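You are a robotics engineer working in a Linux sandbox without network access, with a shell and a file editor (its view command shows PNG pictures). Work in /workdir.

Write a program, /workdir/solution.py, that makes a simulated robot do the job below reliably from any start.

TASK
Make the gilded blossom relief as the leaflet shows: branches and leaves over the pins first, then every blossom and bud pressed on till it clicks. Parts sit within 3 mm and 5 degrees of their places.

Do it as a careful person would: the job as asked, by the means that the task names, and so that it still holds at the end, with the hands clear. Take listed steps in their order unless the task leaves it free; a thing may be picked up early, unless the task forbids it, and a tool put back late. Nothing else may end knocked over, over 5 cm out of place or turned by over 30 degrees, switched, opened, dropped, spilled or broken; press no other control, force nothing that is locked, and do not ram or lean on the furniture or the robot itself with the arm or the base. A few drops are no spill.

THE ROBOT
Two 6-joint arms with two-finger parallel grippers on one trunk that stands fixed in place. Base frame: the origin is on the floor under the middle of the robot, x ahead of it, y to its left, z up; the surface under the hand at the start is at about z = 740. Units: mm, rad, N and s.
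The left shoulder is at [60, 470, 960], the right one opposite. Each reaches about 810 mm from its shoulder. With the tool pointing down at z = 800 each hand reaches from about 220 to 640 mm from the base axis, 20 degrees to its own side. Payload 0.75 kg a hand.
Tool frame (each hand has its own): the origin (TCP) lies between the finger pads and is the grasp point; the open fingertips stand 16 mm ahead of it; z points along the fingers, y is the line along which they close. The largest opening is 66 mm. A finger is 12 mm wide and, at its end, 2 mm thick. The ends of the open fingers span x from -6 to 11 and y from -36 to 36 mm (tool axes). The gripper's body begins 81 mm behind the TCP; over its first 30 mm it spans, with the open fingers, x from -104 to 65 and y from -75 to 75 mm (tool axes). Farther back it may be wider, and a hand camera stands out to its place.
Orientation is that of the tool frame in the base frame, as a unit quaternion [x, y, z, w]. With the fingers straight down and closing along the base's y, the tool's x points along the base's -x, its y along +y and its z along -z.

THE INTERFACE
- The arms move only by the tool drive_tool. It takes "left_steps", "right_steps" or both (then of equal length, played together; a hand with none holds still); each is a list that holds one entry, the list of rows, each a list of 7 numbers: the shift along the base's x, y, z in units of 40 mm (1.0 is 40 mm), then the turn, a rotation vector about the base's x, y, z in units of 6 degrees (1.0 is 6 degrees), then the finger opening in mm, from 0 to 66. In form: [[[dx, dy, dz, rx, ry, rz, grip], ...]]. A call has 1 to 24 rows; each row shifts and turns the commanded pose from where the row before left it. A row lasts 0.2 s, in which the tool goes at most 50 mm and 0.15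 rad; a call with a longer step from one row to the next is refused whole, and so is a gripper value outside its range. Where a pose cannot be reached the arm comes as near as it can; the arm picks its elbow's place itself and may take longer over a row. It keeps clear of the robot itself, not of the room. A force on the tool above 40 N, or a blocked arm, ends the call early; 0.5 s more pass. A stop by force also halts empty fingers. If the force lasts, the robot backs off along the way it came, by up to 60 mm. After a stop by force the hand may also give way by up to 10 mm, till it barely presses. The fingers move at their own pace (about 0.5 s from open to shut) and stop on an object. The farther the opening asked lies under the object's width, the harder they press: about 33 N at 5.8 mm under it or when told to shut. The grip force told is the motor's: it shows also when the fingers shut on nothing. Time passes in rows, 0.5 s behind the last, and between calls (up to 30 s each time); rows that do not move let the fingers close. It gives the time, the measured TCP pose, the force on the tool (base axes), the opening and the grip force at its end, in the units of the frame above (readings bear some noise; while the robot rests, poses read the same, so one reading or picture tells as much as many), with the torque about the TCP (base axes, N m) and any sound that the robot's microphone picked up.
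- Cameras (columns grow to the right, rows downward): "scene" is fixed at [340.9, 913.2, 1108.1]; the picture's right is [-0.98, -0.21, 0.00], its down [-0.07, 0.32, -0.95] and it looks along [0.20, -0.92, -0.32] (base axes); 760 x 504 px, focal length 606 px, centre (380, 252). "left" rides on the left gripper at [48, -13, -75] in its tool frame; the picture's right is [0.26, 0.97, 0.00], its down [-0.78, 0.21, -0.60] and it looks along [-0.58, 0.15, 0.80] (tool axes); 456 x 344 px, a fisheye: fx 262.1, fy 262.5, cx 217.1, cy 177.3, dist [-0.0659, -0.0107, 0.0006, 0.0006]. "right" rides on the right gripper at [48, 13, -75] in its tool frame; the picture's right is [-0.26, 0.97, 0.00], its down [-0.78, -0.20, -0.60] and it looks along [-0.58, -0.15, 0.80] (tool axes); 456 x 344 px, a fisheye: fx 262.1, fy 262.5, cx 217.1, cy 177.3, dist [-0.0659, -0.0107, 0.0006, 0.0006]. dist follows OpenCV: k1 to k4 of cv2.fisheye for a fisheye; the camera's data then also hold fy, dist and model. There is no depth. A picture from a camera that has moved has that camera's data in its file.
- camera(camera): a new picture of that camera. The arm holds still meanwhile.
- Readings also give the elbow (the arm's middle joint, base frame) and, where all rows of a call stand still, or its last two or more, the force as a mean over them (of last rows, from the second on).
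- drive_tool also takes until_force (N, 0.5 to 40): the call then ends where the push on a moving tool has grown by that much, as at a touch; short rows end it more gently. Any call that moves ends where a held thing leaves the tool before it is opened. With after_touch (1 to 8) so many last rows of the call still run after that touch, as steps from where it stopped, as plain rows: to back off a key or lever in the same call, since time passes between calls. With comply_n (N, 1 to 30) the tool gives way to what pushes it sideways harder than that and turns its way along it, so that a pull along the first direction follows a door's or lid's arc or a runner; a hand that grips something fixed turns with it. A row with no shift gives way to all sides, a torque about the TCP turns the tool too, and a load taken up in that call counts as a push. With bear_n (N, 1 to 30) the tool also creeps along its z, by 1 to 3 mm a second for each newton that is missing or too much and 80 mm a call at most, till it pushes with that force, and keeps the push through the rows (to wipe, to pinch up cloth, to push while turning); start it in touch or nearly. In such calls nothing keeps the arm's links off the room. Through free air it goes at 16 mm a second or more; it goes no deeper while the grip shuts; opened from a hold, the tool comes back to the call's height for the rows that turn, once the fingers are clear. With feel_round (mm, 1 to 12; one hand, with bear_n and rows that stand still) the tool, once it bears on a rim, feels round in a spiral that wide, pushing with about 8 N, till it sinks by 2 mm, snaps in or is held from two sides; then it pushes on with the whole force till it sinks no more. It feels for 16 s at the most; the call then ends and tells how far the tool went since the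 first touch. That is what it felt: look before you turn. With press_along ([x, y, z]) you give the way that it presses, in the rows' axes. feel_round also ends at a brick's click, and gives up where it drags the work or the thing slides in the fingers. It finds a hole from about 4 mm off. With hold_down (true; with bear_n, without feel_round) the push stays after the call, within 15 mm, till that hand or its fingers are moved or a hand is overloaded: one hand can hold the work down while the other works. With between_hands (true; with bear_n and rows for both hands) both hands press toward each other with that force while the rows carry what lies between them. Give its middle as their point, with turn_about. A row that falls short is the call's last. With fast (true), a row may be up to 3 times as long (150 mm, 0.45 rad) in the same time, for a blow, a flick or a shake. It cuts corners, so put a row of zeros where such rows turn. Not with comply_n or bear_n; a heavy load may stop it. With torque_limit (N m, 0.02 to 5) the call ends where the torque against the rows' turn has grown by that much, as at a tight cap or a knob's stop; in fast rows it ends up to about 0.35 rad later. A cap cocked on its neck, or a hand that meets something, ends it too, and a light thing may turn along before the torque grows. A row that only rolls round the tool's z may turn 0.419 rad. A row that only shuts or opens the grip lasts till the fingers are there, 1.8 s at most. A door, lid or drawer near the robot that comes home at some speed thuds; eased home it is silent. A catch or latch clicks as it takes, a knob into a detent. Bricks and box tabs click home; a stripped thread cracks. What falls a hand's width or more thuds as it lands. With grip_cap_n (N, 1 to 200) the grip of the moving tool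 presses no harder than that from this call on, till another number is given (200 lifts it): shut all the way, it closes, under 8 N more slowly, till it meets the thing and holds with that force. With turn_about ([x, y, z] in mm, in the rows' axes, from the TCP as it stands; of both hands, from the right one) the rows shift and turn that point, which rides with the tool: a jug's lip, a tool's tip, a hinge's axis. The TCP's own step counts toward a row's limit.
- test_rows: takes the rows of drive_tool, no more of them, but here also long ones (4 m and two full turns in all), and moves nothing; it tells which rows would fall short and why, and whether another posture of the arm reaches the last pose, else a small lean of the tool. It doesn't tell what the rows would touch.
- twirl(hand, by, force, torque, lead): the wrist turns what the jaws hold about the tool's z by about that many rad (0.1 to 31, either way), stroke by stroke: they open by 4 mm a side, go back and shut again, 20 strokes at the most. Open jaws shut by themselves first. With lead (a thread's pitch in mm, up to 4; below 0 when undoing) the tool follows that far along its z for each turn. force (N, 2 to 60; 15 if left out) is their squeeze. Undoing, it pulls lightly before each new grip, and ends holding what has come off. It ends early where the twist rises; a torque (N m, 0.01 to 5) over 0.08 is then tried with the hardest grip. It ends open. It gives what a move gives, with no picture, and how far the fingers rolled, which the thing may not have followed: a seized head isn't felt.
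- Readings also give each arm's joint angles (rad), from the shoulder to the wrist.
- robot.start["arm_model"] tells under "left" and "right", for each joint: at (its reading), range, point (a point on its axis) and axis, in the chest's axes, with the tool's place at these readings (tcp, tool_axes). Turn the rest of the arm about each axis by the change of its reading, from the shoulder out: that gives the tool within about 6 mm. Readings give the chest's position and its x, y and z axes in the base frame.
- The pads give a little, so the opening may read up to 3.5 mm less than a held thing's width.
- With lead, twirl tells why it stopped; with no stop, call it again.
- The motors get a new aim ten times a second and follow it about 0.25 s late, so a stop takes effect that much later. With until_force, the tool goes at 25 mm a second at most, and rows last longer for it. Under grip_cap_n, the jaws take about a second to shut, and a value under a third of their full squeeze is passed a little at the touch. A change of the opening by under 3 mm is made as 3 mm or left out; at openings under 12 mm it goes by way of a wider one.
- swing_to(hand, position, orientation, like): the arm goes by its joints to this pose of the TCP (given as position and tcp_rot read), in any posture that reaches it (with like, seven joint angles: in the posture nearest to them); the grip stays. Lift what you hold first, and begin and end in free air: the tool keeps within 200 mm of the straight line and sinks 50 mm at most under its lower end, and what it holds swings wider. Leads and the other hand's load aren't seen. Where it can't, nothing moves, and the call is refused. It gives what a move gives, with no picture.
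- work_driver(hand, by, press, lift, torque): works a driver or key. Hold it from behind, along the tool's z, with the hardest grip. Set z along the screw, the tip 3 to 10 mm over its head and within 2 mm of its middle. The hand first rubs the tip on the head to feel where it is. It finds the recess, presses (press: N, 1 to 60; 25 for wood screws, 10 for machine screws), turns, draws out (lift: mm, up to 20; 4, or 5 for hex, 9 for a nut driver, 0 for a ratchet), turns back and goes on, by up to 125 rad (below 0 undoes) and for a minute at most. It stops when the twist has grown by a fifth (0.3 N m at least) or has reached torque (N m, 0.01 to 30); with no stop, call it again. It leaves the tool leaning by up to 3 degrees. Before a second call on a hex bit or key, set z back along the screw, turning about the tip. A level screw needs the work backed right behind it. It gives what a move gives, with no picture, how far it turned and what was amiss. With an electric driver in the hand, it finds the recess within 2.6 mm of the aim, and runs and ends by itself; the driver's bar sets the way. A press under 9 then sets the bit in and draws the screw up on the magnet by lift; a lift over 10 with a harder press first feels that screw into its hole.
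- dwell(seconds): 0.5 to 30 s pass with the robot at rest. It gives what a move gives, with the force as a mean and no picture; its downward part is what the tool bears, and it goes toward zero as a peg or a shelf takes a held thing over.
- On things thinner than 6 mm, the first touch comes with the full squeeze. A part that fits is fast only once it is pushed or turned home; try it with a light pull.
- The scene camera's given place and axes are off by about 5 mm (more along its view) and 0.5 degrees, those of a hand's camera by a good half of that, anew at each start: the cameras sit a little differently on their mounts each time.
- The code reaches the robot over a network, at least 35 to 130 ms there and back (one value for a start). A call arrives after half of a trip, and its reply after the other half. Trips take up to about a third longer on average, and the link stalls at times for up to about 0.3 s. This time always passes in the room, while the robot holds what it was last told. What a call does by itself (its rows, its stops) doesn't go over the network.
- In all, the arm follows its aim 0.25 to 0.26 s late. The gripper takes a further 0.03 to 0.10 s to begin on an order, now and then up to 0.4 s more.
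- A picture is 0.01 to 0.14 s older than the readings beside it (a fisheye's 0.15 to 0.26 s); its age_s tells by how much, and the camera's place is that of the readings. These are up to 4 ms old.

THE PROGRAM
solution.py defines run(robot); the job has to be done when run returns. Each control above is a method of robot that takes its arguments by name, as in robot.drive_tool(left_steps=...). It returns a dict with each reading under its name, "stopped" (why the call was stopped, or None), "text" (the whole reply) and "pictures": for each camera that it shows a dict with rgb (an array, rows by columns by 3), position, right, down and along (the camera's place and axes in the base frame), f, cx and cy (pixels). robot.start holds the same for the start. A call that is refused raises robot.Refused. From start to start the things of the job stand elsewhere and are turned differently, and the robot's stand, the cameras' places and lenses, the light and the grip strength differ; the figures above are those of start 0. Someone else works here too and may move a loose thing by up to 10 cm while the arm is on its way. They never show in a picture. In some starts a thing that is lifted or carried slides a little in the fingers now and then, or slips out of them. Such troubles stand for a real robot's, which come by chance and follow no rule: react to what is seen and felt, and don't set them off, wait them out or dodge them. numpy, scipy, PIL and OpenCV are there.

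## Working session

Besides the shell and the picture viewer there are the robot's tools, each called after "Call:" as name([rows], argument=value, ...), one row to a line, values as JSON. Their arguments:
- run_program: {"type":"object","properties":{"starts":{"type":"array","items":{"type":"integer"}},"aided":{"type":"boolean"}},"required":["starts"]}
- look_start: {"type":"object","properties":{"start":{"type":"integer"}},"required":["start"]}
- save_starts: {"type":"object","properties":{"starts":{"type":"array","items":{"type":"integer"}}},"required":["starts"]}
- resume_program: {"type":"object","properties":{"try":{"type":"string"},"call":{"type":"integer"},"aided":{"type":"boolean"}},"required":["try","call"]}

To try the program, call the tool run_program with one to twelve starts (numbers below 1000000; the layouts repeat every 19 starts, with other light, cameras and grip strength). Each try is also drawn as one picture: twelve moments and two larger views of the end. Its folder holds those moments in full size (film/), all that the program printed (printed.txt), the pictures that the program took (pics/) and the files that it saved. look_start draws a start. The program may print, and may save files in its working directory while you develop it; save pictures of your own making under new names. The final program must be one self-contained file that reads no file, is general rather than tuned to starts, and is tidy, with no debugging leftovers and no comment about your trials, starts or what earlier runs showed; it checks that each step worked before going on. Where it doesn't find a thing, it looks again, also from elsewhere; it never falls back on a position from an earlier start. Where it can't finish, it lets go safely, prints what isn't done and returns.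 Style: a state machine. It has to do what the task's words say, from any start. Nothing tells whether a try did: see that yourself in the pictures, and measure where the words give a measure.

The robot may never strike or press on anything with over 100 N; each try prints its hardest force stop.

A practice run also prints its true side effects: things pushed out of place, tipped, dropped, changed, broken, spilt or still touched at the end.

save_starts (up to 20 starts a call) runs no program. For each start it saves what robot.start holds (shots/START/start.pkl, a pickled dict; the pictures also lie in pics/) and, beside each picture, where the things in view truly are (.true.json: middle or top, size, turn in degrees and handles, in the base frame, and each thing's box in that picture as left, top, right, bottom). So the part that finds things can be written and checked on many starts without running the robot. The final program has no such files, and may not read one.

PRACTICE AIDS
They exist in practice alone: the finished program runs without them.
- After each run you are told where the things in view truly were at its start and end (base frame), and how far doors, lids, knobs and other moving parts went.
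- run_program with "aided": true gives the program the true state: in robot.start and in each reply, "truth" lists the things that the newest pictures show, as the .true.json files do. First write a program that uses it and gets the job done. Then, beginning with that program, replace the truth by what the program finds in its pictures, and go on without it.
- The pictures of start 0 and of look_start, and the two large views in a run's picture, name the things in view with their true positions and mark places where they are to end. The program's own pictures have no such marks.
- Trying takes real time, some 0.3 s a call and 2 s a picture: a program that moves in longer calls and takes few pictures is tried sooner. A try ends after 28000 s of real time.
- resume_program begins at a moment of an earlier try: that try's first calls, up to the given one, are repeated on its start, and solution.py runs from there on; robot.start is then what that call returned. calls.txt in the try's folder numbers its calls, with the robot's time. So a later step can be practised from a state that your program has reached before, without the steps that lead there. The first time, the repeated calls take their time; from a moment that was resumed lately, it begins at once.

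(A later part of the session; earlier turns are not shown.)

```bash
cd /workdir/dev; cat src/c_vision.py
```

```text
# ---------------------------------------------------------------- pictures

def shades(rgb):
    """Brightness and two colour differences, all logarithmic."""
    log = np.log(np.asarray(rgb, np.float32) + 12)
    return np.stack([.2 * log.sum(-1), log[..., 0] - log[..., 1], .7 * (log[..., 1] - log[..., 2])], -1)


SHADES = shades(list(COLOURS.values()))


def sample(image, pixels):
    return cv2.remap(image, pixels.astype(np.float32), None, cv2.INTER_LINEAR, borderMode=cv2.BORDER_REPLICATE)


class Match:
    """A model laid on a picture: its pose in the camera's axes, how sure that is, and how well the edges agree."""

    def __init__(self, pose, covariance, agreeing=0, visible=0):
        self.pose, self.covariance, self.agreeing, self.visible = pose, covariance, agreeing, visible
        self.score = agreeing / (visible + 4)
        self.merit = agreeing * self.score


class Picture:
    """A picture of a hand's fisheye camera. Bodies are pairs of solids and a pose in the camera's axes."""

    def __init__(self, data):
        self.rgb = np.asarray(data['rgb'])
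        self.size = np.array(self.rgb.shape[1::-1])
        u, _, vt = np.linalg.svd(np.array([data['right'], data['down'], data['along']], float).T)
        self.told = frame(u @ vt, data['position'])
        self.focal = np.array([data['f'], data['fy']])
        self.centre = np.array([data['cx'], data['cy']])
        self.lens = np.r_[data['dist'][::-1], 1]
        self.shades = shades(self.rgb)
        self.light = (self.rgb.astype(np.float32) / 255) ** 2.2 * 255
        self.hidden = np.zeros(self.size[::-1] * 2, bool)

    def project(self, points):
        off = np.maximum(np.hypot(points[..., 0], points[..., 1]), 1e-9)
        angle = np.minimum(np.arctan2(off, points[..., 2]), 1.6)
        return points[..., :2] * (angle * np.polyval(self.lens, angle ** 2) / off)[..., None] * self.focal + self.centre

    def shows(self, pixels):
        inside = ((pixels > 4) & (pixels < self.size - 5)).all(-1) & (norm(pixels - self.size / 2) < 236)
        return inside & ~self.lookup(self.hidden, pixels)

    def lookup(self, fine, pixels):
        """Reads an image of twice the picture's resolution."""
        at = np.clip(np.round(pixels * 2 + .5).astype(int), 0, self.size * 2 - 1)
        return fine[at[..., 1], at[..., 0]]

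    def outlines(self, bodies, own=False):
        """For each solid in front of the camera: its distance, `own`, its material, its rim and the rim's pixels."""
        found = []
        for solids, pose in bodies:
            eye = inv(pose)[:3, 3]
            for solid in solids:
                middle = apply(pose, solid.middle)
                if middle[2] + solid.radius < .5 * norm(middle):
                    continue
                rim = solid.rim(eye)
                rim = np.vstack([rim, rim[:1]])
                rays = (rim - eye) / norm(rim - eye)[:, None]
                way = np.r_[0, np.cumsum(norm(np.diff(rays, axis=0)) + 1e-9)] * self.focal[0]
                steps = np.linspace(0, way[-1], max(12, int(way[-1] / (5 if solid.radius > 100 else 1.6))), False)
                rim = np.stack([np.interp(steps, way, column) for column in rim.T], 1)
                found.append((norm(solid.key - eye), own, MATERIAL[solid.colour], rim,
                              self.project(apply(pose, rim))))
        return found

    def paint(self, outlines):
        """An image of the outlines' numbers, from 1 on."""
        numbers = np.zeros(self.hidden.shape, np.uint16)
        for number, outline in enumerate(outlines):
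            cv2.fillPoly(numbers, [np.round((outline[4] * 2 + .5) * 16).astype(np.int32)], number + 1, shift=4)
        return numbers

    def hide(self, body, margin):
        disc = cv2.getStructuringElement(cv2.MORPH_ELLIPSE, (4 * margin + 1,) * 2)
        self.hidden |= cv2.dilate(self.paint(self.outlines([body])), disc) > 0

    def edges(self, body, others):
        """A body's visible edge points among other outlines, their pixels and normals, and both sides' materials."""
        found = sorted(self.outlines([body], True) + others, key=lambda outline: -outline[0])
        numbers = self.paint(found)
        materials = np.array([MATERIAL['table']] + [outline[2] for outline in found])
        parts = [(np.zeros((0, 3)), np.zeros((0, 2)), np.zeros((0, 2)), np.zeros(0, int))]
        for number, (_, own, _, rim, pixels) in enumerate(found):
            if own:
                normals = (np.roll(pixels, -1, 0) - np.roll(pixels, 1, 0))[:, ::-1] * (1, -1)
                normals *= np.sign((normals * (pixels - pixels.mean(0))).sum()) / (norm(normals)[:, None] + 1e-9)
                parts.append((rim, pixels, normals, np.full(len(rim), number + 1)))
        points, pixels, normals, own = map(np.concatenate, zip(*parts))
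        deep, within, beyond, far = (self.lookup(numbers, pixels + off * normals) for off in (-2.2, -1, 1.2, 2.6))
        inner, outer = materials[own], materials[beyond]
        keep = ((materials[deep] == inner) & (materials[within] == inner) & (beyond < own) & (outer != inner)
                & (materials[far] == outer) & self.shows(pixels)
                & ((inner != MATERIAL['finger']) | (points[:, 2] > -22)))
        return points[keep], pixels[keep], normals[keep], inner[keep], outer[keep]

    def seek(self, pixels, normals, inner, outer, reach, shaded=False):
        """How far along its normal each edge really lies, and whether it was found.

        In the fingers' shade the materials don't tell an edge's contrast, so it is measured."""
        steps = np.arange(-reach - 3, reach + 3.01, .5)
        lines = pixels[:, None] + steps[None, :, None] * normals[:, None]
        seen = sample(self.shades, lines)
        contrast = seen[:, :4].mean(1) - seen[:, -4:].mean(1) if shaded else SHADES[inner] - SHADES[outer]
        contrast /= np.maximum((contrast ** 2).sum(1), .05)[:, None]
        level = np.einsum('ijk,ik->ij', seen, contrast)
        count, rows = len(steps) - 12, np.arange(len(pixels))
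        fall = sum(level[:, 6 - k:6 - k + count] - level[:, 6 + k:6 + k + count] for k in (1, 2, 3, 4)) / 3.2
        best = (np.minimum(fall, .8 + .2 * fall) * np.exp(-.5 * (steps[6:-6] / (1.1 * reach)) ** 2)).argmax(1)
        light = sample(self.light, lines)[rows[:, None], best[:, None] + np.arange(13)]
        outside = light[:, 10:12].mean(1)
        change = light[:, 1:3].mean(1) - outside
        # Leaving out the background's own colour keeps its shadows from shifting the edge.
        alike = outside * ((change * outside).sum(1) / ((outside ** 2).sum(1) + 1e-6))[:, None]
        axis = change if shaded else change - .9 * alike
        share = np.einsum('ijk,ik->ij', light, axis / ((change * axis).sum(1) + 1e-4)[:, None])
        slope = np.maximum(-np.diff(share), 0)[:, 1:-1] ** 2
        off = steps[6 + best] + slope @ (np.arange(10) - 4.5) * .5 / (slope.sum(1) + 1e-6)
        return off, (fall[rows, best] > .3) & (best > 0) & (best < count - 1)

    def match(self, solids, guess, covariance, others=(), widest=6, shaded=False):
        """Moves a model from the guessed pose, within the given doubt, till its edges lie on the picture's.

        A seventh unknown is how far blur has moved all the edges outward."""
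        prior, x, others = np.linalg.inv(block_diag(covariance, .15 ** 2)), np.zeros(7), self.outlines(others)
        for reach in [reach for reach in (24, 16, 10, 6, 4, 2, 2) if reach <= widest]:
            points, pixels, normals, inner, outer = self.edges((solids, guess @ twist(x[:6])), others)
            if len(points) < 8:
                return Match(guess, covariance)
            off, found = self.seek(pixels, normals, inner, outer, reach, shaded)
            aims = (pixels * normals).sum(1) + off

            def miss(seven):
                return (self.project(apply(guess @ twist(seven[:6]), points)) * normals).sum(1) + seven[6] - aims

            for _ in range(3):
                misses = miss(x)
                slopes = np.stack([miss(x + step) - misses for step in np.eye(7) * 1e-4], 1) / 1e-4
                weights = found / (1 + (misses / (.4 * reach)) ** 2) ** 2 / (.3 * reach) ** 2
                information = slopes.T @ (slopes * weights[:, None]) + prior
                x = x - np.linalg.solve(information, slopes.T @ (weights * misses) + prior @ x)
        agreeing = (found & (abs(miss(x)) < 1)).sum()
        return Match(guess @ twist(x[:6]), np.linalg.inv(information)[:6, :6], agreeing, len(points))

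    def candidates(self, kind, camera, floor, middle, half, count, aslant=False):
        """Scores and rough poses for a kind on a level floor, from its colour in a square of the floor.

        Aslant, the kind's height is allowed for, and one spot may give several yaws."""
        ticks = np.arange(-half - kind.radius, half + kind.radius, kind.cell)
        grid = np.stack([*np.meshgrid(ticks + middle[0], ticks + middle[1]),
                         np.full((len(ticks),) * 2, floor + kind.level)], -1)
        pixels = self.project(apply(inv(camera), grid))
        seen = self.shows(pixels)
        if seen.sum() < 50:
            return []
        view = sample(self.shades, pixels)
        bright = np.where(seen, view[..., 0], np.median(view[seen][:, 0]))
        ground = cv2.medianBlur((bright * 70).astype(np.uint8), int(32 / kind.cell) * 2 + 1) / np.float32(70)
        share = colour_share(kind.colour, bright - ground, view[..., 1], view[..., 2] / .7)
        stencils = kind.stencils(camera[:3, 3] - (*middle[:2], floor)) if aslant else kind.plans
        share = np.pad(np.where(seen, share, .4).astype(np.float32), len(stencils[0]) // 2, 'edge')
        scores = np.array([cv2.matchTemplate(share, stencil, cv2.TM_CCORR) for stencil in stencils])
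        found = []
        while len(found) < count and scores.max() > .2:
            turn, row, column = np.unravel_index(scores.argmax(), scores.shape)
            found.append((scores.max(), flat(*grid[row, column, :2], floor, kind.yaws[turn])))
            for alike in np.flatnonzero(abs(wrap(kind.yaws - kind.yaws[turn])) < (.7 if aslant else 4)):
                scores[alike][norm(grid - grid[row, column]) < 25] = 0
        return found


def colour_share(colour, bright, red, yellow):
    """0 to 1: how well a pixel suits a colour, from its brightness over the ground and its two tints."""
    def over(value, limit, width=.1):
        return np.clip((value - limit) / width + .5, 0, 1)

    if colour == 'gold':
        return over(yellow, .6, .2) * over(red, .05) * over(bright, -.5)
    if colour == 'green':
        return over(-red, .07)
    if colour == 'red':
        return over(red, .8, .2)
    if colour == 'pink':
        return over(red, .3) * over(-yellow, -.15) * over(-red, -1., .2)
    if colour == 'white':
        return over(bright, .08, .08) * over(-red, -.27) * over(red, -.08) * over(-yellow, -.55, .2)
    return over(-bright, .22, .16) * over(red, .14) * over(-red, -.7) * over(-yellow, -.65, .2) * over(yellow, .02)
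```

```bash
cd /workdir/dev; cat src/d_arm.py
```

```text
# ---------------------------------------------------------------- the arms

LINK_TO_TOOL = ry(np.pi / 2)
REACH = 592.
JOINTS = [0, 1, 3, 4, 5, 6]
STIFFNESS = np.array([43, 265, 227, 10, 37, 10]) * 1e3
TIP = np.array([4., 0., 14.])
OPEN = 66.


class Arm:
    """One arm's geometry and drive. `angles` are as the motors read them; `errors` turn them into true poses."""

    def __init__(self, robot, side):
        self.robot, self.side = robot, side
        self.sign = 1 if side == 'left' else -1
        model = robot.start['arm_model'][side]
        joints = np.array([model['point'][1], model['point'][3], model['point'][5], model['tcp']], float)
        self.shoulder = joints[0] + robot.start['chest position']
        self.lengths = norm(np.diff(joints, axis=0))
        self.senses, self.zeros, self.readings = np.array([-self.sign, 1, 1, -self.sign, 1, -self.sign]), 0., 0
        self.read(robot.start)
        self.lowest = self.angles[1] + model['range'][1][1] - model['at'][1]
        self.aim, self.grip = self.angles + self.springs(self.angles)[0], OPEN
        self.halted, self.clicked, self.parked = False, False, False
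        self.mount = inv(self.forward(self.angles)) @ Picture(robot.start['pictures'][side]).told
        self.fingers, self.errors, self.finger_fits = inv(self.mount), np.zeros(12), []

    def forward(self, angles):
        upper = rz(angles[0]) @ ry(angles[1])
        lower = upper @ ry(angles[2])
        hand = lower @ rx(angles[3]) @ ry(angles[4]) @ rx(angles[5])
        return frame(hand @ LINK_TO_TOOL, self.shoulder + self.lengths @ [upper[:, 0], lower[:, 0], hand[:, 0]])

    def backward(self, pose):
        a, b, c = self.lengths
        wrist = pose[:3, 3] - c * pose[:3, 2] - self.shoulder
        d = min(norm(wrist), a + b - 1e-3)
        waist = np.arctan2(wrist[1], wrist[0])
        upper = -np.arctan2(wrist[2], norm(wrist[:2])) - np.arccos((a * a + d * d - b * b) / (2 * a * d))
        elbow = np.arccos((d * d - a * a - b * b) / (2 * a * b))
        m = (rz(waist) @ ry(upper + elbow)).T @ pose[:3, :3] @ LINK_TO_TOOL.T
        return np.array([waist, upper, elbow, np.arctan2(m[1, 0], -m[2, 0]), np.arccos(np.clip(m[0, 0], -1, 1)),
                         np.arctan2(m[0, 1], m[0, 2])])

    def slopes(self, angles):
        """How the tool turns and shifts, in its own axes, with each joint."""
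        back = inv(self.forward(angles))
        return np.array([untwist(back @ self.forward(angles + step)) for step in np.eye(6) * 1e-5]).T / 1e-5

    def shifts(self, point):
        """How a point of the tool shifts, in the base's axes, with each joint."""
        slopes = self.slopes(self.angles)
        return self.tool()[:3, :3] @ (slopes[3:] + np.cross(slopes[:3].T, point).T)

    def camera(self, angles, errors=None):
        errors = self.errors if errors is None else errors
        return self.forward(angles + errors[:6]) @ self.mount @ twist(errors[6:])

    def tool(self, angles=None):
        return self.camera(self.angles if angles is None else angles) @ self.fingers

    def angles_for(self, tool):
        return self.backward(tool @ inv(self.mount @ twist(self.errors[6:]) @ self.fingers)) - self.errors[:6]

    def stretch(self, tool):
        return norm(tool[:3, 3] - self.lengths[2] * tool[:3, 2] - self.shoulder)

    def reaches(self, tool):
        if not 230 < self.stretch(tool) < REACH:
            return False
        angles = self.angles_for(tool)
        return angles[1] < self.lowest - .012 and .3 < angles[4] < 2.1 and abs(angles[3]) < 1.7 and abs(angles[5]) < 2.8

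    def bearing(self, point):
        return np.arctan2(point[1] - self.shoulder[1], point[0] - self.shoulder[0])

    def read(self, reply):
        """Blends the joints' readings with the tool's, which are finer in position."""
        pose = frame(Rotation.from_quat(reply[self.side + '_tcp_rot']).as_matrix(), reply[self.side + '_position'])
        joints, angles = np.array(reply[self.side + '_joint angles'])[JOINTS] * self.senses, self.backward(pose)
        self.readings += 1
        self.zeros += (angles - joints - self.zeros) / self.readings
        weighted = self.slopes(angles) * np.repeat([.6, .006], 3)[:, None]
        self.angles = angles + np.linalg.solve(weighted.T @ weighted + np.eye(6), joints + self.zeros - angles)
        self.opening = reply[self.side + '_width']
        self.force = np.array(reply[self.side + '_wrist_force'])

    @staticmethod
    def springs(angles):
        """A joint rests at its aim less a sag, give or take its friction's slack; both grow with its load."""
        forearm = .6 * np.cos(angles[1] + angles[2])
        whole = np.cos(angles[1]) + forearm
        return (np.array([0, -.015 * whole, -.01 * forearm, 0, 0, 0]),
                np.array([.002, .003 + .008 * whole, .005, .0025, .003, .0025]))

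    def learn(self, before, trust):
        """After a move in free air, a joint that went has used up its slack; that tells where its aim is."""
        sag, slack = self.springs(self.angles)
        moved, lag = self.angles - before, self.aim - self.angles - sag
        self.aim = self.aim + trust * (np.clip(lag + np.sign(moved) * (abs(moved) > .0015), -slack, slack) - lag)

    def drive(self, aims, pace=45):
        """Leads the joints' aim through the given angles, by at most `pace` mm in a row, and rests."""
        rows, pose = [], self.forward(self.aim)
        for aim in aims:
            goal = self.forward(aim)
            move, turn = goal[:3, 3] - pose[:3, 3], logm(goal[:3, :3] @ pose[:3, :3].T)
            count = int(max(norm(move) / pace, norm(turn) / .14)) + 1
            rows += [(np.r_[move / count / 40, turn / count / (6 * DEG), self.grip].tolist(),
                      frame(expm(turn * k / count) @ pose[:3, :3], pose[:3, 3] + move * k / count))
                     for k in range(1, count + 1)]
            pose = goal
        rows.append(([0.] * 6 + [float(self.grip)], pose))
        for begin in range(0, len(rows), 24):
            batch = rows[begin:begin + 24]
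            reply = self.robot.drive_tool(**{self.side + '_steps': [[row for row, _ in batch]]})
            self.read(reply)
            self.aim, self.parked = self.backward(batch[-1][1]), False
            self.clicked |= 'snap' in reply['text']
            self.halted = bool(reply['stopped']) or 'out of reach' in reply['text']
            if self.halted:
                self.aim = self.angles
                break

    def move(self, tools, pace=45, free=True):
        """Goes through true tool poses, with the joints' sag and slack allowed for."""
        aims, path = [], [self.angles] + [self.angles_for(tool) for tool in tools]
        for before, goal in zip(path, path[1:]):
            sag, slack = self.springs(goal)
            aims.append(goal + sag + slack * np.clip((goal - before) / .003, -1, 1))
        self.drive(aims, pace)
        if free and not self.halted:
            self.learn(path[-2], [.2, .6, .5, .3, .5, .3])

    def nudge(self, step, point=TIP, free=True):
        """Shifts a point of the tool a little. The aim isn't turned, as the arm follows turns only in jerks."""
        effect, before = self.shifts(point), self.angles
        cause = np.linalg.solve(self.slopes(before), np.vstack([np.zeros((3, 3)), self.tool()[:3, :3].T]))
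        sag, slack = self.springs(self.angles)
        lag, order = np.clip(self.aim - self.angles - sag, -slack, slack), np.zeros(3)
        for _ in range(100):
            wound = lag + cause @ order
            order += .4 * (step - effect @ (wound - np.clip(wound, -slack, slack)))
        self.drive([self.backward(shift(order) @ self.forward(self.aim))], 5)
        if free and not self.halted:
            self.learn(before, .8)

    def press(self, force, point=TIP):
        """Winds the joints up so that a point of the tool pushes straight down; a force of 0 unwinds them."""
        windup = -force * self.shifts(point)[2] / STIFFNESS
        sag, slack = self.springs(self.angles)
        aim = self.angles + sag + windup + np.clip(windup, -slack, slack)
        self.drive([(self.aim + aim) / 2, aim])

    def set_grip(self, opening):
        self.grip = min(opening, OPEN)
        self.drive([])

    def miss(self, goal, point=TIP):
        return apply(goal, point) - apply(self.tool(), point)

    def route(self, goal, points):
        """Poses on the joints' straight way to a goal, lifted so that the given points of the tool don't dip."""
        start, end = self.angles, self.angles_for(goal)
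        tools = [self.tool(angles) for angles in np.linspace(start, end, int(abs(end - start).max() / .08) + 2)]
        lows = np.array([apply(tool, points)[:, 2].min() for tool in tools])
        lifts = np.maximum(np.linspace(lows[0], lows[-1], len(lows)) - lows, 0)
        return [shift(0, 0, lift) @ tool for lift, tool in zip(lifts, tools)][1:]

    def photograph(self):
        reply = self.robot.camera(camera=self.side)
        self.clicked |= 'snap' in reply['text']
        self.drive([])
        return Picture(reply['pictures'][self.side])
```

```bash
cd /workdir/dev; cat src/e_scene.py
```

```text
# ---------------------------------------------------------------- what is known of the table

SLIDES = np.vstack([np.zeros(4), np.diag([.25, .2, 4, 4]), -np.diag([.25, .2, 4, 4])])


class Part:
    """A loose part with its pose in the base frame. It is `known` once it has been seen from near by."""

    def __init__(self, kind, pose, known=False):
        self.kind, self.pose, self.known = kind, pose, known


class Place:
    """Where a part belongs, in the panel's axes, and where the part on it has been seen."""

    def __init__(self, kind, u, v, z):
        self.kind, self.pose, self.filled, self.clicked = kind, shift(u, v, z), None, False

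    @property
    def skew(self):
        return wrap(yaw_of(self.filled), self.kind.period)

    def sits_on(self, pin):
        return norm(self.kind.holes + self.pose[:2, 3] - pin).min() < 1

    def __str__(self):
        return '%s at (%.0f, %.0f)' % (self.kind.name, *self.pose[:2, 3])


class Hold:
    """A part's pose in the tool's axes. A picture tells its depth badly, so fits start from an anchor."""

    def __init__(self, kind, pose):
        self.kind, self.pose, self.anchor, self.depth_doubt, self.gauged = kind, pose, pose, 1., False

    def see(self, pose):
        slide = untwist(inv(self.anchor) @ pose)
        if norm(slide[:3]) > .06 or norm(slide[3:]) > 3:
            self.anchor, self.depth_doubt, self.gauged = pose, 1.5, False
        self.pose = pose

    def gauge(self, eye, lower_by):
        """Moves the part along the line of sight, since a touch has shown it to be that much lower."""
        ray = apply(inv(self.pose), eye) - [0, 0, self.kind.level]
        self.pose = self.anchor = self.pose @ shift(-lower_by * ray / ray[2])
        self.depth_doubt, self.gauged = .15, True


class View:
    def __init__(self, arm, picture):
        self.arm, self.picture, self.angles = arm, picture, arm.angles
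        self.panel = None

    @property
    def camera(self):
        return self.arm.camera(self.angles)


class Scene:
    """A Kalman filter over both arms' errors and the panel's pose, and a list of the loose parts."""

    PANEL_AT = slice(24, 28)
    ARM_DOUBT = np.r_[[.012] * 3, [.045] * 3, [.007] * 3, [2.5] * 3]
    ARM_NOISE = np.r_[[.0007] * 3, [.0015] * 3, [.0005] * 3, [.15] * 3]

    def __init__(self, arms):
        self.state = np.r_[np.zeros(24), 520, 0, 740, 0]
        self.doubt = spread(self.ARM_DOUBT, self.ARM_DOUBT, 1, 1, 1.5, .01)
        self.share = {arm: slice(12 * n, 12 * n + 12) for n, arm in enumerate(arms)}
        for arm in arms:
            arm.errors = self.state[self.share[arm]]
        self.panel_known, self.creep, self.parts = False, (0, 0), []
        self.places = [Place(kind, *kind.middle, FACE) for kind in BRANCHES]
        self.places += [Place(LEAF, u, v, FACE) for u, v in LEAF_PINS]
        self.places += [Place(kind, u, v, SHOULDER) for kind, pins in
                        ((BUD, LEAF_PINS), (PINK, PINK_PINS), (WHITE, WHITE_PINS)) for u, v in pins]

    @property
    def panel(self):
        return flat(*self.state[self.PANEL_AT])

    @property
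    def table(self):
        return self.state[26]

    def relief(self, without=None):
        """The panel with what lies on it, as solids in the panel's axes."""
        return PANEL.solids + [solid for place in self.places if place.filled is not None and place is not without
                               for solid in moved(place.kind.solids, place.filled)]

    def loosen_panel(self, distance, angle, pose=None):
        """Allows for the panel having moved, to a given pose if that is known."""
        self.doubt[self.PANEL_AT, self.PANEL_AT] += spread(distance, distance, 0, angle)
        if pose is not None:
            self.state[[24, 25, 27]] = pose[0, 3], pose[1, 3], yaw_of(pose)

    def view(self, arm, picture):
        """Finds the fingers in a new picture, which tells where the camera sits on the hand, and blots them out."""
        if arm.opening > 60 and len(arm.finger_fits) < 7:
            match = picture.match(finger_solids(arm.opening)[:2], inv(arm.mount), spread([.007] * 3, [3] * 3), widest=16)
            arm.finger_fits.append(untwist(arm.mount @ match.pose))
            arm.fingers = inv(arm.mount) @ twist(np.median(arm.finger_fits, 0))
        picture.hide((finger_solids(arm.opening), arm.fingers), 3)
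        return View(arm, picture)

    def forecast(self, view, body):
        """A body's pose in the camera's axes, how it hangs on the state, and the doubt about it."""
        def seen(state):
            return inv(view.arm.camera(view.angles, state[self.share[view.arm]])) @ body(state)

        pose, slopes = seen(self.state), np.zeros((6, 28))
        for k in np.r_[self.share[view.arm], self.PANEL_AT]:
            slopes[:, k] = untwist(inv(pose) @ seen(self.state + 1e-5 * np.eye(28)[k])) / 1e-5
        noise = slopes[:, self.share[view.arm]] * self.ARM_NOISE
        return pose, slopes, slopes @ self.doubt @ slopes.T + noise @ noise.T

    def settle_waists(self):
        """Takes the waists' errors as known, since one arm's views can't tell them from the panel's pose."""
        for k in (0, 12):
            self.doubt -= np.outer(self.doubt[k], self.doubt[k]) / (self.doubt[k, k] + 1e-9)
        self.creep = .7, .003

    def find_panel(self, view, others=(), anywhere=True):
        """Fits the panel to a view, where it was or else anywhere, and learns from that."""
        self.loosen_panel(*self.creep)
        solids = self.relief()
        match = self.fit_panel(view, self.panel, solids, others) if self.panel_known else Match(None, None)
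        if match.score < .75 and anywhere:
            found = view.picture.candidates(PANEL, view.camera, self.table, (450, 0), 280, 2)
            poses = [pose @ turn for _, pose in found for turn in PANEL.turns] + [self.panel] * self.panel_known
            best = max((self.fit_panel(view, pose, solids, others, 50) for pose in poses),
                       key=lambda rival: rival.merit, default=match)
            if best.merit > max(1.3 * match.merit, 45) and best.score > .55:
                match, self.panel_known = best, True
                self.loosen_panel(50, .5, view.camera @ match.pose)
        if match.score < .5 or match.agreeing < 30:
            return False
        before = self.state.copy()
        for _ in range(2):
            guess, slopes, doubt = self.forecast(view, lambda state: flat(*state[self.PANEL_AT]))
            gain = self.doubt @ slopes.T @ np.linalg.inv(doubt)
            self.state[:] = before + gain @ (untwist(inv(guess) @ match.pose) + slopes @ (self.state - before))
        self.doubt -= gain @ (doubt - match.covariance) @ gain.T
        self.doubt = (self.doubt + self.doubt.T) / 2
        view.panel = view.camera @ match.pose
        return True

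    def fit_panel(self, view, pose, solids, others, slack=0):
        """Fits the panel near a pose; the slack is in mm, on top of the filter's doubt."""
        offset = inv(self.panel) @ pose
        guess, _, doubt = self.forecast(view, lambda state: flat(*state[self.PANEL_AT]) @ offset)
        doubt += spread(0, 0, slack / 100, slack, slack, 0)
        pixels = 3 * view.picture.focal[0] * np.sqrt(np.trace(doubt[3:, 3:]) + 1e4 * doubt[2, 2]) / norm(guess[:3, 3])
        return view.picture.match(solids, guess, doubt, others, max(6, pixels))

    def fit_part(self, view, kind, pose, others=(), lean=.004, widest=10):
        """Fits a part that lies level near the given pose."""
        guess, _, doubt = self.forecast(view, lambda state: shift(0, 0, state[26] - self.table) @ pose)
        doubt += spread(lean, lean, .001 if kind is BUD else .15, 6, 6, 50 * lean)
        return view.picture.match(kind.solids, guess, doubt, others, widest)

    def things(self, camera, without=None):
        """The panel and the loose parts, as bodies in a camera's axes."""
        return [(self.relief(), inv(camera) @ self.panel)] + [(part.kind.solids, inv(camera) @ part.pose)
                                                              for part in self.parts if part is not without]

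    def refit(self, view, part, least):
        """Finds a loose part again from near by; tells whether it still lies there."""
        kind, others = part.kind, self.things(view.camera, part)
        lean = .004 if kind is kind.upright else .02
        for turn in [0, .33, -.33] if kind in (LEAF, PINK, WHITE) else [0]:
            match = self.fit_part(view, kind, part.pose @ frame(rz(turn * kind.period)), others, lean, 16)
            if match.score > least:
                part.pose, part.known = view.camera @ match.pose, True
                return True
        return False

    def guess_fallen(self, view, kind, middle, half):
        """Rough poses for a part that may lie any way up, on the table or the panel, the likeliest first."""
        picture, camera, guesses = view.picture, view.camera, []
        for solids, pose in self.things(camera):
            picture.hide(([solid for solid in solids if solid.colour == kind.colour], pose), 1)
        for lying, raised in product(attitudes(kind), (False, True)):
            if self.on_panel(np.r_[middle[:2], 0], half * (1 if raised else -1)) == raised:
                found = picture.candidates(lying, camera, self.table + raised * (FACE + 3), middle, half, 4, True)
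                guesses += [(-score, lying, pose) for score, pose in found if norm(pose[:2, 3] - middle[:2]) < 1.2 * half
                            and self.on_panel(pose[:3, 3], 15 if raised else -15) == raised and within_table(pose[:3, 3])]
        return [guess[1:] for guess in sorted(guesses, key=first)]

    def find_fallen(self, views, kind, middle, half):
        """Matches in the base frame for a fallen part, each fitted to the views in turn; the best come first."""
        others, centre, matches = {view: self.things(view.camera) for view in views}, shift(0, 0, kind.level), []
        for order in permutations(views):
            for lying, pose in self.guess_fallen(order[0], kind, middle, half)[:32 // len(views)]:
                solids, pose = moved(lying.solids, inv(lying.attitude @ centre)), pose @ lying.attitude @ centre
                doubt, fits = spread([.15 if kind in BRANCHES else .3] * 3, [5] * 3), {}
                for view in order + order[:-1]:
                    fits[view] = view.picture.match(solids, inv(view.camera) @ pose, doubt, others[view], 4 if fits else 10)
                    pose, doubt = view.camera @ fits[view].pose, fits[view].covariance + spread([.01] * 3, [.7] * 3)
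                pose = pose @ inv(centre)
                if self.rests(kind, pose):
                    matches.append(Match(pose, doubt, *np.sum([(fit.agreeing, fit.visible) for fit in fits.values()], 0)))
        return sorted(matches, key=lambda match: -match.merit)

    def rests(self, kind, pose):
        points = apply(pose, kind.skin)
        return -8 < (points[:, 2] - self.table - FACE * self.on_panel(points, -3)).min() < 20

    def add_fallen(self, kind, pose):
        if lean_of(pose) < 6 * DEG and pose[2, 3] < self.table + 5:
            self.parts.append(Part(kind, flat(*pose[:3, 3], yaw_of(pose)), True))
        else:
            tumbled = Tumbled(kind, pose[:3, :3])
            self.parts.append(Part(tumbled, pose @ inv(tumbled.attitude), True))

    def carry_along(self, before):
        """Loose parts on the panel go with it."""
        for part in self.parts:
            if (abs((inv(before) @ part.pose)[:2, 3]) < HALF_PANEL).all():
                part.pose = self.panel @ inv(before) @ part.pose

    def check_place(self, view, place):
        """Fits the part on a place and tells whether it sits down on its pins; its turn is noted."""
        if view.panel is None:
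            return False
        kind, panel = place.kind, inv(view.camera) @ view.panel
        seat = place.pose @ frame(rz(round(yaw_of(place.filled) / kind.period) * kind.period))
        doubt = spread(.03, .03, 1e-3 if kind is BUD else .05, 1, 1, 2)
        match = view.picture.match(kind.solids, panel @ seat, doubt, [(self.relief(place), panel)])
        error = inv(panel @ seat) @ match.pose
        if (match.score < .55 or match.agreeing < 25 or norm(error[:2, 3]) > 2.5 or abs(error[2, 3]) > 3
                or lean_of(error) > 4 * DEG):
            return False
        place.filled = seat @ frame(rz(yaw_of(error) * (kind not in BRANCHES)))
        return True

    def fit_held(self, view, hold):
        """Fits a part between the fingers, near where it was gripped or, if it has slid, farther off."""
        def fit(tool_twist, slack, depth, widest):
            guess = view.arm.fingers @ shift(middle) @ twist(np.array(tool_twist, float)) @ shift(-middle) @ hold.anchor
            doubt = spread(np.array([.03, .03, 1e-3 if kind is BUD else .03, 1.5, 1.5]) * slack, depth)
            return view.picture.match(kind.solids, guess, doubt, behind, widest, shaded=True)

        kind = hold.kind
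        middle = apply(hold.anchor, [0, 0, kind.level]) if kind not in BRANCHES else TIP
        behind = [(self.relief(), inv(view.camera) @ self.panel)]
        match = fit([0] * 6, 1, hold.depth_doubt, 6)
        if match.score < .75:
            rivals = [fit([0, lean, turn, x, 0, z], 3, 3, 10) for lean, turn, x, z in SLIDES]
            best = max(rivals, key=lambda rival: rival.merit)
            match = best if best.merit > 1.15 * match.merit else match
        if match.score > .45:
            hold.see(inv(view.arm.fingers) @ match.pose)
        return match.score > .45

    def on_panel(self, point, margin=0.):
        return (abs(apply(inv(self.panel), point)[..., :2]) < HALF_PANEL + margin).all(-1)

    def fast(self, place):
        """Whether the part on a place has clicked home, or lies under one that has."""
        return any(other.clicked and place.sits_on(other.pose[:2, 3]) for other in self.places)

    def tumbled(self):
        return [part for part in self.parts if part.kind is not part.kind.upright]

    def find_parts(self, view, middle, kinds=KINDS, half=240):
        """Updates the list of loose parts from a square of the table; gives those that were seen."""
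        picture, camera, found = view.picture, view.camera, []
        panel = [(PANEL.solids[:1], inv(camera) @ self.panel)]
        for kind in kinds:
            for _, rough in picture.candidates(kind, camera, self.table, middle, half, 2 if kind in BRANCHES else 7):
                distance = norm(rough[:3, 3] - camera[:3, 3])
                if self.on_panel(rough[:3, 3]) or not within_table(rough[:3, 3]) or distance > 480:
                    continue
                match = self.fit_part(view, kind, rough, panel, widest=10 if distance < 220 else 6)
                outline = picture.focal[0] / distance * (330 if kind in BRANCHES else 2 * np.pi * kind.radius) / 1.6
                least = (.65, .45) if kind in BRANCHES else (.45, .25)
                if match.score > least[0] and match.agreeing > least[1] * outline:
                    found.append((match.score * match.merit / outline, Part(kind, camera @ match.pose)))
        seen = []
        for _, part in sorted(found, key=lambda pair: -pair[0]):
            if not any(overlap(part, other) for other in seen + self.tumbled()):
                seen.append(part)
        for old in list(self.parts):
            points = apply(inv(camera) @ old.pose, np.c_[old.kind.discs[:, :2], old.kind.discs[:, 3] / 2])
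            plain = (old.kind in kinds and (abs(old.pose[:2, 3] - middle[:2]) < half).all() and norm(points).max() < 330
                     and all(picture.shows(picture.project(points + off)).all() for off in np.vstack([np.eye(3), -np.eye(3)]) * 14))
            if plain or any(overlap(old, part) for part in seen):
                self.parts.remove(old)
        self.parts += seen
        return seen


def within_table(point):
    return 185 < point[0] < 820 and abs(point[1]) < 680


def discs_of(kind, pose):
    """A thing's covering discs in the base frame: x, y, radius, top."""
    tops = apply(pose, kind.discs[:, [0, 1, 3]])
    return np.c_[tops[:, :2], kind.discs[:, 2], tops[:, 2]]


def overlap(a, b):
    these, those = discs_of(a.kind, a.pose), discs_of(b.kind, b.pose)
    near = norm(these[:, None, :2] - those[None, :, :2]) < .7 * (these[:, None, 2] + those[None, :, 2])
    return max(near.any(0).mean(), near.any(1).mean()) > .3 or (a.kind.upright is b.kind.upright in BRANCHES)
```

```bash
cd /workdir/dev; cat src/f_plan.py
```

```text
# ---------------------------------------------------------------- ways to hold things

TILTS = np.array([0, 10, 18, 25, 32, 38, 44, 49]) * DEG
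RESCUE_TILTS = np.array([-38, -25, 0, 25, 44]) * DEG
STEEPEST_FITTING = 26 * DEG
TIGHT = 100
PIN_OPENING, PUSH_GAP = 24, 9
STAND_FRONT, STAND_TOP = 185., 836.
HAND_BODY = np.array([(x, y, -81) for x in np.linspace(-104, 65, 12) for y in np.linspace(-75, 75, 11)]
                     + [(x, y, -69) for x in (40, 53, 66) for y in np.linspace(-28, 28, 6)])


def hand_points(opening):
    """Points on the fingers' skin and under the hand's body, in the tool's axes."""
    rings = [FINGER_TIP + (FINGER_WAIST - FINGER_TIP) * share for share in (0, .08, .16, .26, .38, .55, .75, 1)]
    skin = np.vstack([np.linspace(corners[k], corners[k + 2], 5) for corners in rings for k in (0, 1)])
    skin = np.vstack([skin, FINGER_ROOT]) + [0, opening / 2, 0]
    return np.vstack([skin, skin * [1, -1, 1], HAND_BODY])


OPEN_HAND = hand_points(OPEN)


def clearance(points, discs, bottom=-np.inf):
    """The least gap between points and upright columns."""
    points = points[(points[:, 2] < discs[:, 3].max(initial=-1e3) + 10) & (points[:, 2] > bottom)]
    level = norm(points[:, None, :2] - discs[None, :, :2]) - discs[:, 2]
    return np.maximum(level, points[:, None, 2] - discs[:, 3]).min(initial=10)


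class Grip:
    """The tool's pose in a part's axes: the pads meet at `point`, with the fingertips at the height `tip`.

    `snug` is how the part moves as the pads close; `righting` is the cost of then putting it down upright."""

    def __init__(self, point, heading, tilt, tip, width, cost=0., spare=12):
        turn = pointing(heading, tilt)
        depth = (point[2] - tip - 5 * abs(np.sin(tilt))) / np.cos(tilt)
        self.tool = frame(turn, point - turn @ [3.9, 0, 16.9 - depth])
        self.point, self.tilt, self.width, self.opening = point, abs(tilt), width, width + spare
        self.cost, self.snug, self.righting = cost + (tilt / .3) ** 2, np.eye(4), 0.


def room_on(branch, tool, width):
    """The gap between the half-open fingers and the rest of a branch."""
    return clearance(apply(tool, np.vstack([hand_points(width + 3), hand_points(width + 12)])), branch.discs, -1)


def branch_pinches(branch):
    """Points along a branch's thick limb, with its heading, width and height there."""
    return [((x, y, 4.5), np.arctan2(b[1] - a[1], b[0] - a[0]), width, height)
            for a, b in branch.spans for x, y, width, height in np.linspace(a, b, 6)[1:-1] if height > 8]


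@cache
def grips_for(kind):
    if kind is not kind.upright:
        return list(rescue_grips(kind))
    if kind is BUD:
        return [Grip((0, 0, 8), 0, tilt, 3, 16) for tilt in TILTS]
    if kind is LEAF:
        ways = [(tilt, 0) for tilt in TILTS] + [(TILTS[-1], 4)]
        return [Grip(rz(heading) @ (-short, 0, 5), heading, tilt, 1.2, 37, short ** 2)
                for heading in (7.5 * DEG, 37.5 * DEG) for tilt, short in ways]
    if kind not in BRANCHES:
        return [Grip((0, 0, 11), side * np.pi / 2, tilt, 3, 2 * kind.radius - 1) for side in (1, -1) for tilt in TILTS]
    grips = []
    for (point, heading, width, _), turn, tilt in product(branch_pinches(kind), (0, np.pi), TILTS):
        grip = Grip(point, heading + turn, tilt, 1.2, width, (norm(point[:2]) / 20) ** 2)
        room = room_on(kind, grip.tool, width)
        grip.cost += 3 * max(0, 1 - room)
        if room > .2 and norm(point[:2]) < 52:
            grips.append(grip)
    return grips


def rescue_grips(kind):
    """Grips on a tumbled part, across it or from its top to its underside, whichever lies more or less level."""
    upright, attitude = kind.upright, kind.attitude
    if upright in BRANCHES:
        pinches = [(point, *way) for point, heading, width, height in branch_pinches(upright)
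                   for way in ((rz(heading)[:, 1], width), (UP, height))]
    else:
        usual, height = grips_for(upright)[0], upright.discs[0, 3]
        downhill = np.arctan2(attitude[2, 1], attitude[2, 0])
        pinches = [(usual.point, rz(downhill + turn)[:, 1], usual.width) for turn in np.arange(8) * np.pi / 8]
        pinches.append(((0, 0, height / 2), UP, height))
    for (point, closing, width), side, tilt, spare in product(pinches, (1, -1), RESCUE_TILTS, (12, 4)):
        point, closing = apply(attitude, point), attitude[:3, :3] @ closing
        heading, slope = np.arctan2(closing[1], closing[0]), np.arcsin(np.clip(closing[2], -1, 1))
        if abs(slope) > (46 if upright in BRANCHES else 25) * DEG or (spare < 12 and upright in BRANCHES):
            continue
        grip = Grip(point, heading + side * np.pi / 2, tilt, max(1.2, point[2] - 5.5), width,
                    (slope / .2) ** 2 + (norm(point[:2]) / 25) ** 2 + 12 - spare, spare)
        grip.snug = frame(expm(slope * rz(heading)[:, 1]), point) @ shift(-point)
        tool = inv(grip.snug @ attitude) @ grip.tool
        if upright not in BRANCHES or room_on(upright, tool, width) > 0:
            lean = way_down(upright, tool, width)[1]
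            helps = lean < max((20 if upright is BUD else 50) * DEG, lean_of(attitude) - 85 * DEG)
            grip.righting = (lean / .25) ** 2 if helps else np.inf
            yield grip


def way_down(kind, tool, width):
    """The tool's poses that put a held part down as nearly upright as the hand's bulk allows, and the lean that is left.

    A branch that is held upside down by one end is stood on the other, and swivels down between the pads."""
    axis = np.cross(tool[:3, 2], -UP)
    axis, hand, pinch = axis / (norm(axis) + 1e-9), hand_points(width + 12), apply(tool, TIP)
    for lean in np.arange(0, np.pi, 3 * DEG):
        up = expm(axis * lean)[2]
        heights, tilt = kind.skin @ up, np.arccos(np.clip(-up @ tool[:3, 2], -1, 1))
        lift = max(heights.min() - (apply(tool, hand) @ up - 5 * (hand[:, 2] < -60)).min(), 0)
        if lift < 4 and tilt < 76 * DEG:
            break
    swivels = kind in BRANCHES and lean > .2 and abs(axis @ tool[:3, 1]) > .9 and heights.max() < pinch @ up + 25
    foot, way = kind.skin[heights.argmin()], []
    for share in np.linspace(0, 1, 8) if swivels else [0]:
        point = [*foot[:2], lift] + expm(axis * lean * (1 - share)) @ (pinch - foot)
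        way.append(frame(expm(axis * (lean + (tilt - 30 * DEG) * share)) @ tool[:3, :3], point) @ shift(-TIP))
    return way, 0 if swivels else lean


class Errand:
    """An arm takes a part with a grip: to its place, to a spot on the table as it lies, or else to set it upright."""

    def __init__(self, arm, part, grip, place=None, spot=None):
        self.arm, self.part, self.grip, self.place, self.spot = arm, part, grip, place, spot
        self.kind = part.kind.upright if spot is None else part.kind
        self.taken_with = None

    def take(self):
        """The hold on the part, now that the fingers have shut on it."""
        self.taken_with = self.arm.tool()
        attitude = self.part.kind.attitude @ inv(self.kind.attitude)
        return Hold(self.kind, inv(self.taken_with) @ self.part.pose @ self.grip.snug @ attitude)


class Stroke:
    """An arm leads a point of the panel along a line: a pin between the fingers, or an edge before them."""

    def __init__(self, arm, tool, handle, move, panel, pinched):
        self.arm, self.tool, self.handle, self.move, self.pinched = arm, inv(panel) @ tool, handle, move, pinched
        self.poses = slid(panel, handle, move)


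def slid(panel, handle, move):
    """The panel's poses while one point of it is led along a straight line."""
    poses = [panel]
    for _ in range(10):
        lever, step = poses[-1][:2, :2] @ handle, move[:2] / 10
        turn = (lever[0] * step[1] - lever[1] * step[0]) / (100 ** 2 + lever @ lever)
        poses.append(shift(*(step - turn * np.array([-lever[1], lever[0]])), 0) @ poses[-1] @ frame(rz(turn)))
    return poses


def distance_left(panel, goal):
    return np.hypot(apart(panel, goal), 90 * wrap(yaw_of(panel) - yaw_of(goal)))


def way_between(a, b):
    return [shift((b - a)[:3, 3] * share) @ a @ frame(rz(yaw_of(inv(a) @ b) * share)) for share in np.linspace(0, 1, 8)]


def gap_to_panel(discs, poses):
    points = np.c_[discs[:, :2], np.zeros(len(discs))]
    return min((norm(np.maximum(abs(apply(inv(pose), points)[:, :2]) - HALF_PANEL, 0)) - discs[:, 2]).min()
               for pose in poses)


def gap_to_stand(points):
    return np.maximum(points[:, 0] - STAND_FRONT, points[:, 2] - STAND_TOP).min()


def stand_off(tool, height):
    """A pose over a grip, drawn back along the fingers as far as the stand allows, so that the part is in view."""
    poses = [shift(0, 0, height - back) @ tool @ shift(0, 0, -back / max(-tool[2, 2], .6))
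             for back in (.7 * height, .35 * height, 0)]
    return next((pose for pose in poses if gap_to_stand(apply(pose, OPEN_HAND)) > 8), poses[-1])


class Planner:
    """Weighs tool poses by the arm's comfort and the room round the hand."""

    def __init__(self, scene, arms):
        self.scene, self.arms = scene, arms
        self.chance = np.random.default_rng(0)

    def columns(self, without=None):
        """All that stands up from the table or the panel, as covering discs."""
        scene = self.scene
        things = [(part.kind, part.pose) for part in scene.parts if part is not without]
        things += [(place.kind, scene.panel @ place.filled) for place in scene.places
                   if place.filled is not None and place is not without]
        return np.vstack([discs_of(PANEL, scene.panel)[1:]] + [discs_of(*thing) for thing in things])

    def room(self, tool, opening, columns):
        points = apply(tool, hand_points(opening))
        local = apply(inv(self.scene.panel), points)
        beside = np.maximum((abs(local[:, :2]) - HALF_PANEL).max(1), local[:, 2] - FACE)
        room = min(clearance(points, columns[norm(columns[:, :2] - tool[:2, 3]) < 160]), gap_to_stand(points))
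        return room if self.scene.on_panel(tool[:3, 3]) and beside.min() > 0 else min(room, beside.min())

    def strain(self, arm, tool):
        if not arm.reaches(tool):
            return np.inf
        angles = arm.angles_for(tool)
        if tool[0, 3] < 340 and gap_to_stand(apply(arm.forward(angles), OPEN_HAND)) < 1:
            return np.inf
        return ((max(arm.stretch(tool) - 520, 0) / 25) ** 2 + (angles[5] / 1.2) ** 2 + (angles[3] / .8) ** 2
                + (max(.6 - angles[4], 0) / .2) ** 2)

    def cost(self, arm, tool, grip, columns):
        room = min(self.room(tool, opening, columns) for opening in (grip.width + 2, grip.opening - 2))
        return self.strain(arm, tool) + max(6 - room, 0) ** 2 / 3 + TIGHT * (room < .5) if room > -1.5 else np.inf

    def best_turn(self, arm, kind, tool, grip, pose, columns):
        """The least cost and its tool pose, over the turns of a part that look alike; `tool` is in the part's axes."""
        best = np.inf, None
        tools = [pose @ turn @ tool for turn in kind.turns]
        for strain, tool in sorted(((self.strain(arm, tool), tool) for tool in tools), key=first):
            if strain >= best[0]:
                break
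            best = min(best, (self.cost(arm, tool, grip, columns), tool), key=first)
        return best

    def costs(self, kind, pose, thing=None, steepest=np.pi):
        """For each arm and each of the kind's grips, the cost of holding it at a pose."""
        columns = self.columns(thing)
        return np.array([[self.best_turn(arm, kind, grip.tool, grip, pose, columns)[0]
                          if grip.tilt < steepest else np.inf for grip in grips_for(kind)] for arm in self.arms])

    def viewpoints(self, target, distance, tilt, busy, setbacks):
        """An arm and two poses from which its camera sees a point aslant, from different sides."""
        ways = []
        for arm, heading, lean in product(self.arms, np.arange(16) * np.pi / 8, (0, .2, .35, .5, .7, .9)):
            turn = pointing(heading, lean)
            tool = frame(turn, target - turn @ apply(inv(arm.fingers), distance * np.array([0, -.2, .98])))
            tool[2, 3] += max(self.scene.table + 55 - apply(tool, OPEN_HAND)[:, 2].min(), 0)
            cost = min(self.strain(arm, tool), arm.stretch(tool) + 1e3) + ((lean - tilt) / .15) ** 2
            ways.append((cost + 2 * (arm is not busy) + self.chance.uniform(0, setbacks), arm, heading, tool))
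        pairs = [(a[0] + b[0] + ((abs(wrap(a[2] - b[2])) - np.pi / 2) / .25) ** 2, a[1], a[3], b[3])
                 for a, b in combinations(sorted(ways, key=first)[:50], 2) if a[1] is b[1]]
        return min(pairs, key=first)[1:]

    def taking(self, part, setbacks=0):
        """The costs of taking a part; after setbacks they are shuffled a little, so that other grips get a turn."""
        own = [grip.cost + self.chance.uniform(0, 2 * setbacks) for grip in grips_for(part.kind)]
        return self.costs(part.kind, part.pose, part) + own

    def errand(self, part, costs, **goal):
        arm, grip = np.unravel_index(costs.argmin(), costs.shape)
        return Errand(self.arms[arm], part, grips_for(part.kind)[grip], **goal)

    def fitting(self, places, setbacks):
        """The next errand for places of one kind: straight to a place if one grip will do, else by way of the table."""
        kind = places[0].kind
        parts = [part for part in self.scene.parts if part.kind is kind]
        if not parts:
            return None
        takes = np.array([self.taking(part, setbacks) for part in parts])
        puts = np.array([self.costs(kind, self.scene.panel @ place.pose, place, STEEPEST_FITTING) for place in places])
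        totals = takes[:, None] + puts[None]
        least = np.minimum(totals.min((2, 3)), 1e4)
        i, j = min(zip(*linear_sum_assignment(least)), key=lambda pair: least[pair])
        if least[i, j] < TIGHT:
            return self.errand(parts[i], totals[i, j], place=places[j])
        easiest = takes.min((1, 2)).argmin()
        errand = self.detour(parts[easiest], takes[easiest], puts.min(0), [self.scene.panel])
        return errand if errand or least[i, j] == 1e4 else self.errand(parts[i], totals[i, j], place=places[j])

    def righting(self, setbacks):
        """An errand that sets a tumbled part upright, or else lays it where that can be done."""
        for part in self.scene.tumbled():
            take, put = self.taking(part, setbacks), np.array([[grip.righting for grip in grips_for(part.kind)]] * 2)
            if (take + put).min() < take.min() + put.min() + 25:
                return self.errand(part, take + put)
            errand = self.detour(part, take, put, [self.scene.panel])
            if errand:
                return errand
        return None

    def detour(self, part, take, put, panel_poses):
        """An errand to a spot from which the part can be taken again with one of the grips that `put` allows."""
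        if take.min() == np.inf or put.min() == np.inf:
            return None
        taker, putter = (self.arms[costs.min(1).argmin()] for costs in (take, put + .01 * np.minimum(take, 50)))
        for spot in islice(self.free_spots(part, taker, putter, panel_poses), 60):
            there = self.costs(part.kind, spot, part)
            if (take + there).min() < take.min() + 20 and (put + there).min() < put.min() + 20:
                return self.errand(part, take + there, spot=spot)
        return None

    def free_spots(self, part, taker, putter, panel_poses):
        """Poses on the table with room round them, those that suit both arms first."""
        def trouble(point):
            reaches = np.array([norm((point - arm.shoulder)[:2]) for arm in (taker, putter)])
            return (((reaches - 450) / 60) ** 2).sum() + norm(point - part.pose[:3, 3]) / 100

        columns = self.columns(part)
        points = [np.array([x, y, self.scene.table]) for x in range(260, 590, 25) for y in range(-575, 600, 25)]
        for point in sorted(points, key=trouble):
            swing = taker.bearing(point) - taker.bearing(part.pose[:3, 3])
            for turn in (0, .8, -.8, 1.6, -1.6, 2.4, -2.4, np.pi) if len(part.kind.turns) == 1 else (0,):
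                spot = flat(*point, yaw_of(part.pose) + swing + turn)
                discs = discs_of(part.kind, spot)
                gaps = norm(discs[:, None, :2] - columns[None, :, :2]) - discs[:, None, 2] - columns[None, :, 2]
                if gaps.min() > 30 and gap_to_panel(discs, panel_poses) > 45 and discs[:, 0].min() > 225:
                    yield spot

    def landing(self, errand, hold):
        """The tool's poses that put a held part down: on the errand's spot, on another, or else where it lay."""
        arm, grip, columns = errand.arm, errand.grip, self.columns()
        way = way_down(hold.kind, inv(hold.pose), grip.width)[0]
        planned = [] if errand.spot is None else [errand.spot]
        others = self.free_spots(Part(hold.kind, errand.part.pose), arm, arm, [self.scene.panel])
        for number, spot in enumerate(chain(planned, islice(others, 600))):
            tool = self.best_turn(arm, hold.kind, way[0], grip, spot, columns)[1]
            if tool is not None:
                errand.spot = tool @ inv(way[0])
                worst = max(self.cost(arm, errand.spot @ tool, grip, columns) for tool in way)
                if worst < (TIGHT if number < len(planned) else 5 + number / 10):
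                    return [errand.spot @ tool for tool in way]
        errand.spot = errand.taken_with @ hold.pose
        return [errand.taken_with]

    def clearing(self, panel_poses, setbacks):
        """The parts that lie in the panel's way, and an errand that takes one of them aside."""
        parts = [part for part in self.scene.parts if not self.scene.on_panel(part.pose[:3, 3])
                 and gap_to_panel(discs_of(part.kind, part.pose), panel_poses) < 20]
        for part in parts:
            gentle = np.where([[grip.tilt < STEEPEST_FITTING for grip in grips_for(part.kind)]] * 2, 0, np.inf)
            errand = self.detour(part, self.taking(part, setbacks), gentle, panel_poses)
            if errand:
                return parts, errand
        return parts, None

    def pull(self, goal):
        """The stroke on a pin that brings the panel nearest to a pose."""
        panel, ways = self.scene.panel, []
        for pin in PINS:
            covers = [place.kind for place in self.scene.places if place.filled is not None and place.sits_on(pin)]
            if not any(kind in CLICKING for kind in covers):
                ways += [(pin, move, apply(panel, [*pin, 30.5 if covers else 22]), move)
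                         for move in fan(apply(goal, [*pin, 0]) - apply(panel, [*pin, 0]), 110)]
        return self.best_stroke(ways, goal, True)

    def push(self, goal):
        """The stroke on an edge that brings the panel nearest to a pose."""
        panel, ways = self.scene.panel, []
        wanted = (inv(panel) @ goal)[:2, 3]
        for inward, along in np.array([[(0, 1), (1, 0)], [(1, 0), (0, 1)], [(-1, 0), (0, 1)]]):
            ahead, normal = max(wanted @ inward, 0), panel[:3, :2] @ inward
            moves = fan(ahead * normal + np.clip(wanted @ along, -.4 * ahead, .4 * ahead) * panel[:3, :2] @ along, 80)
            for share in np.linspace(-.8, .8, 17):
                handle = (share * along - inward) * HALF_PANEL
                start = apply(panel, [*handle, 11]) - (PUSH_GAP + 8) * normal
                ways += [(handle, move, start, normal) for move in moves if move @ normal > .9 * norm(move)]
        return self.best_stroke(ways, goal, False)

    def best_stroke(self, ways, goal, pinched):
        """Ways are a handle, its move, where the fingertips start, and the line along which they had best close."""
        panel, columns, best, least = self.scene.panel, self.columns(), None, np.inf
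        lefts = [distance_left(slid(panel, *way[:2])[-1], goal) for way in ways]
        for left, (handle, move, start, line) in sorted(zip(lefts, ways), key=first):
            if left > min(least, distance_left(panel, goal) - 6):
                break
            along = np.arctan2(line[1], line[0])
            skews = (0, .4, -.4) if pinched else (0, .5, 1, 1.5, -.5, -1, -1.5)
            for arm, side, skew, tilt in product(self.arms, (1, -1), skews, TILTS[:5]):
                grip = Grip(start + 3 * UP, along + side * np.pi / 2 + skew, tilt, start[2], 0, 20 * pinched * skew ** 2)
                tools, opening = [grip.tool, shift(move) @ grip.tool], PIN_OPENING * pinched
                cost = left + 2 * (grip.cost + sum(self.strain(arm, tool) for tool in tools))
                if (cost < least and self.room(grip.tool, opening, columns) > (.5 if pinched else 5)
                        and gap_to_stand(apply(tools[1], hand_points(opening))) > 8):
                    best, least = Stroke(arm, grip.tool, handle, move, panel, pinched), cost
        return best


def fan(move, longest):
    """Level moves about a wanted one."""
    move = move * (1, 1, 0)
    return [rz(turn) @ move * min(share, longest / (norm(move) + 1e-6))
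            for turn in (0, .15, -.15, .3, -.3) for share in {1, 1 if norm(move) > longest else .7}]
```

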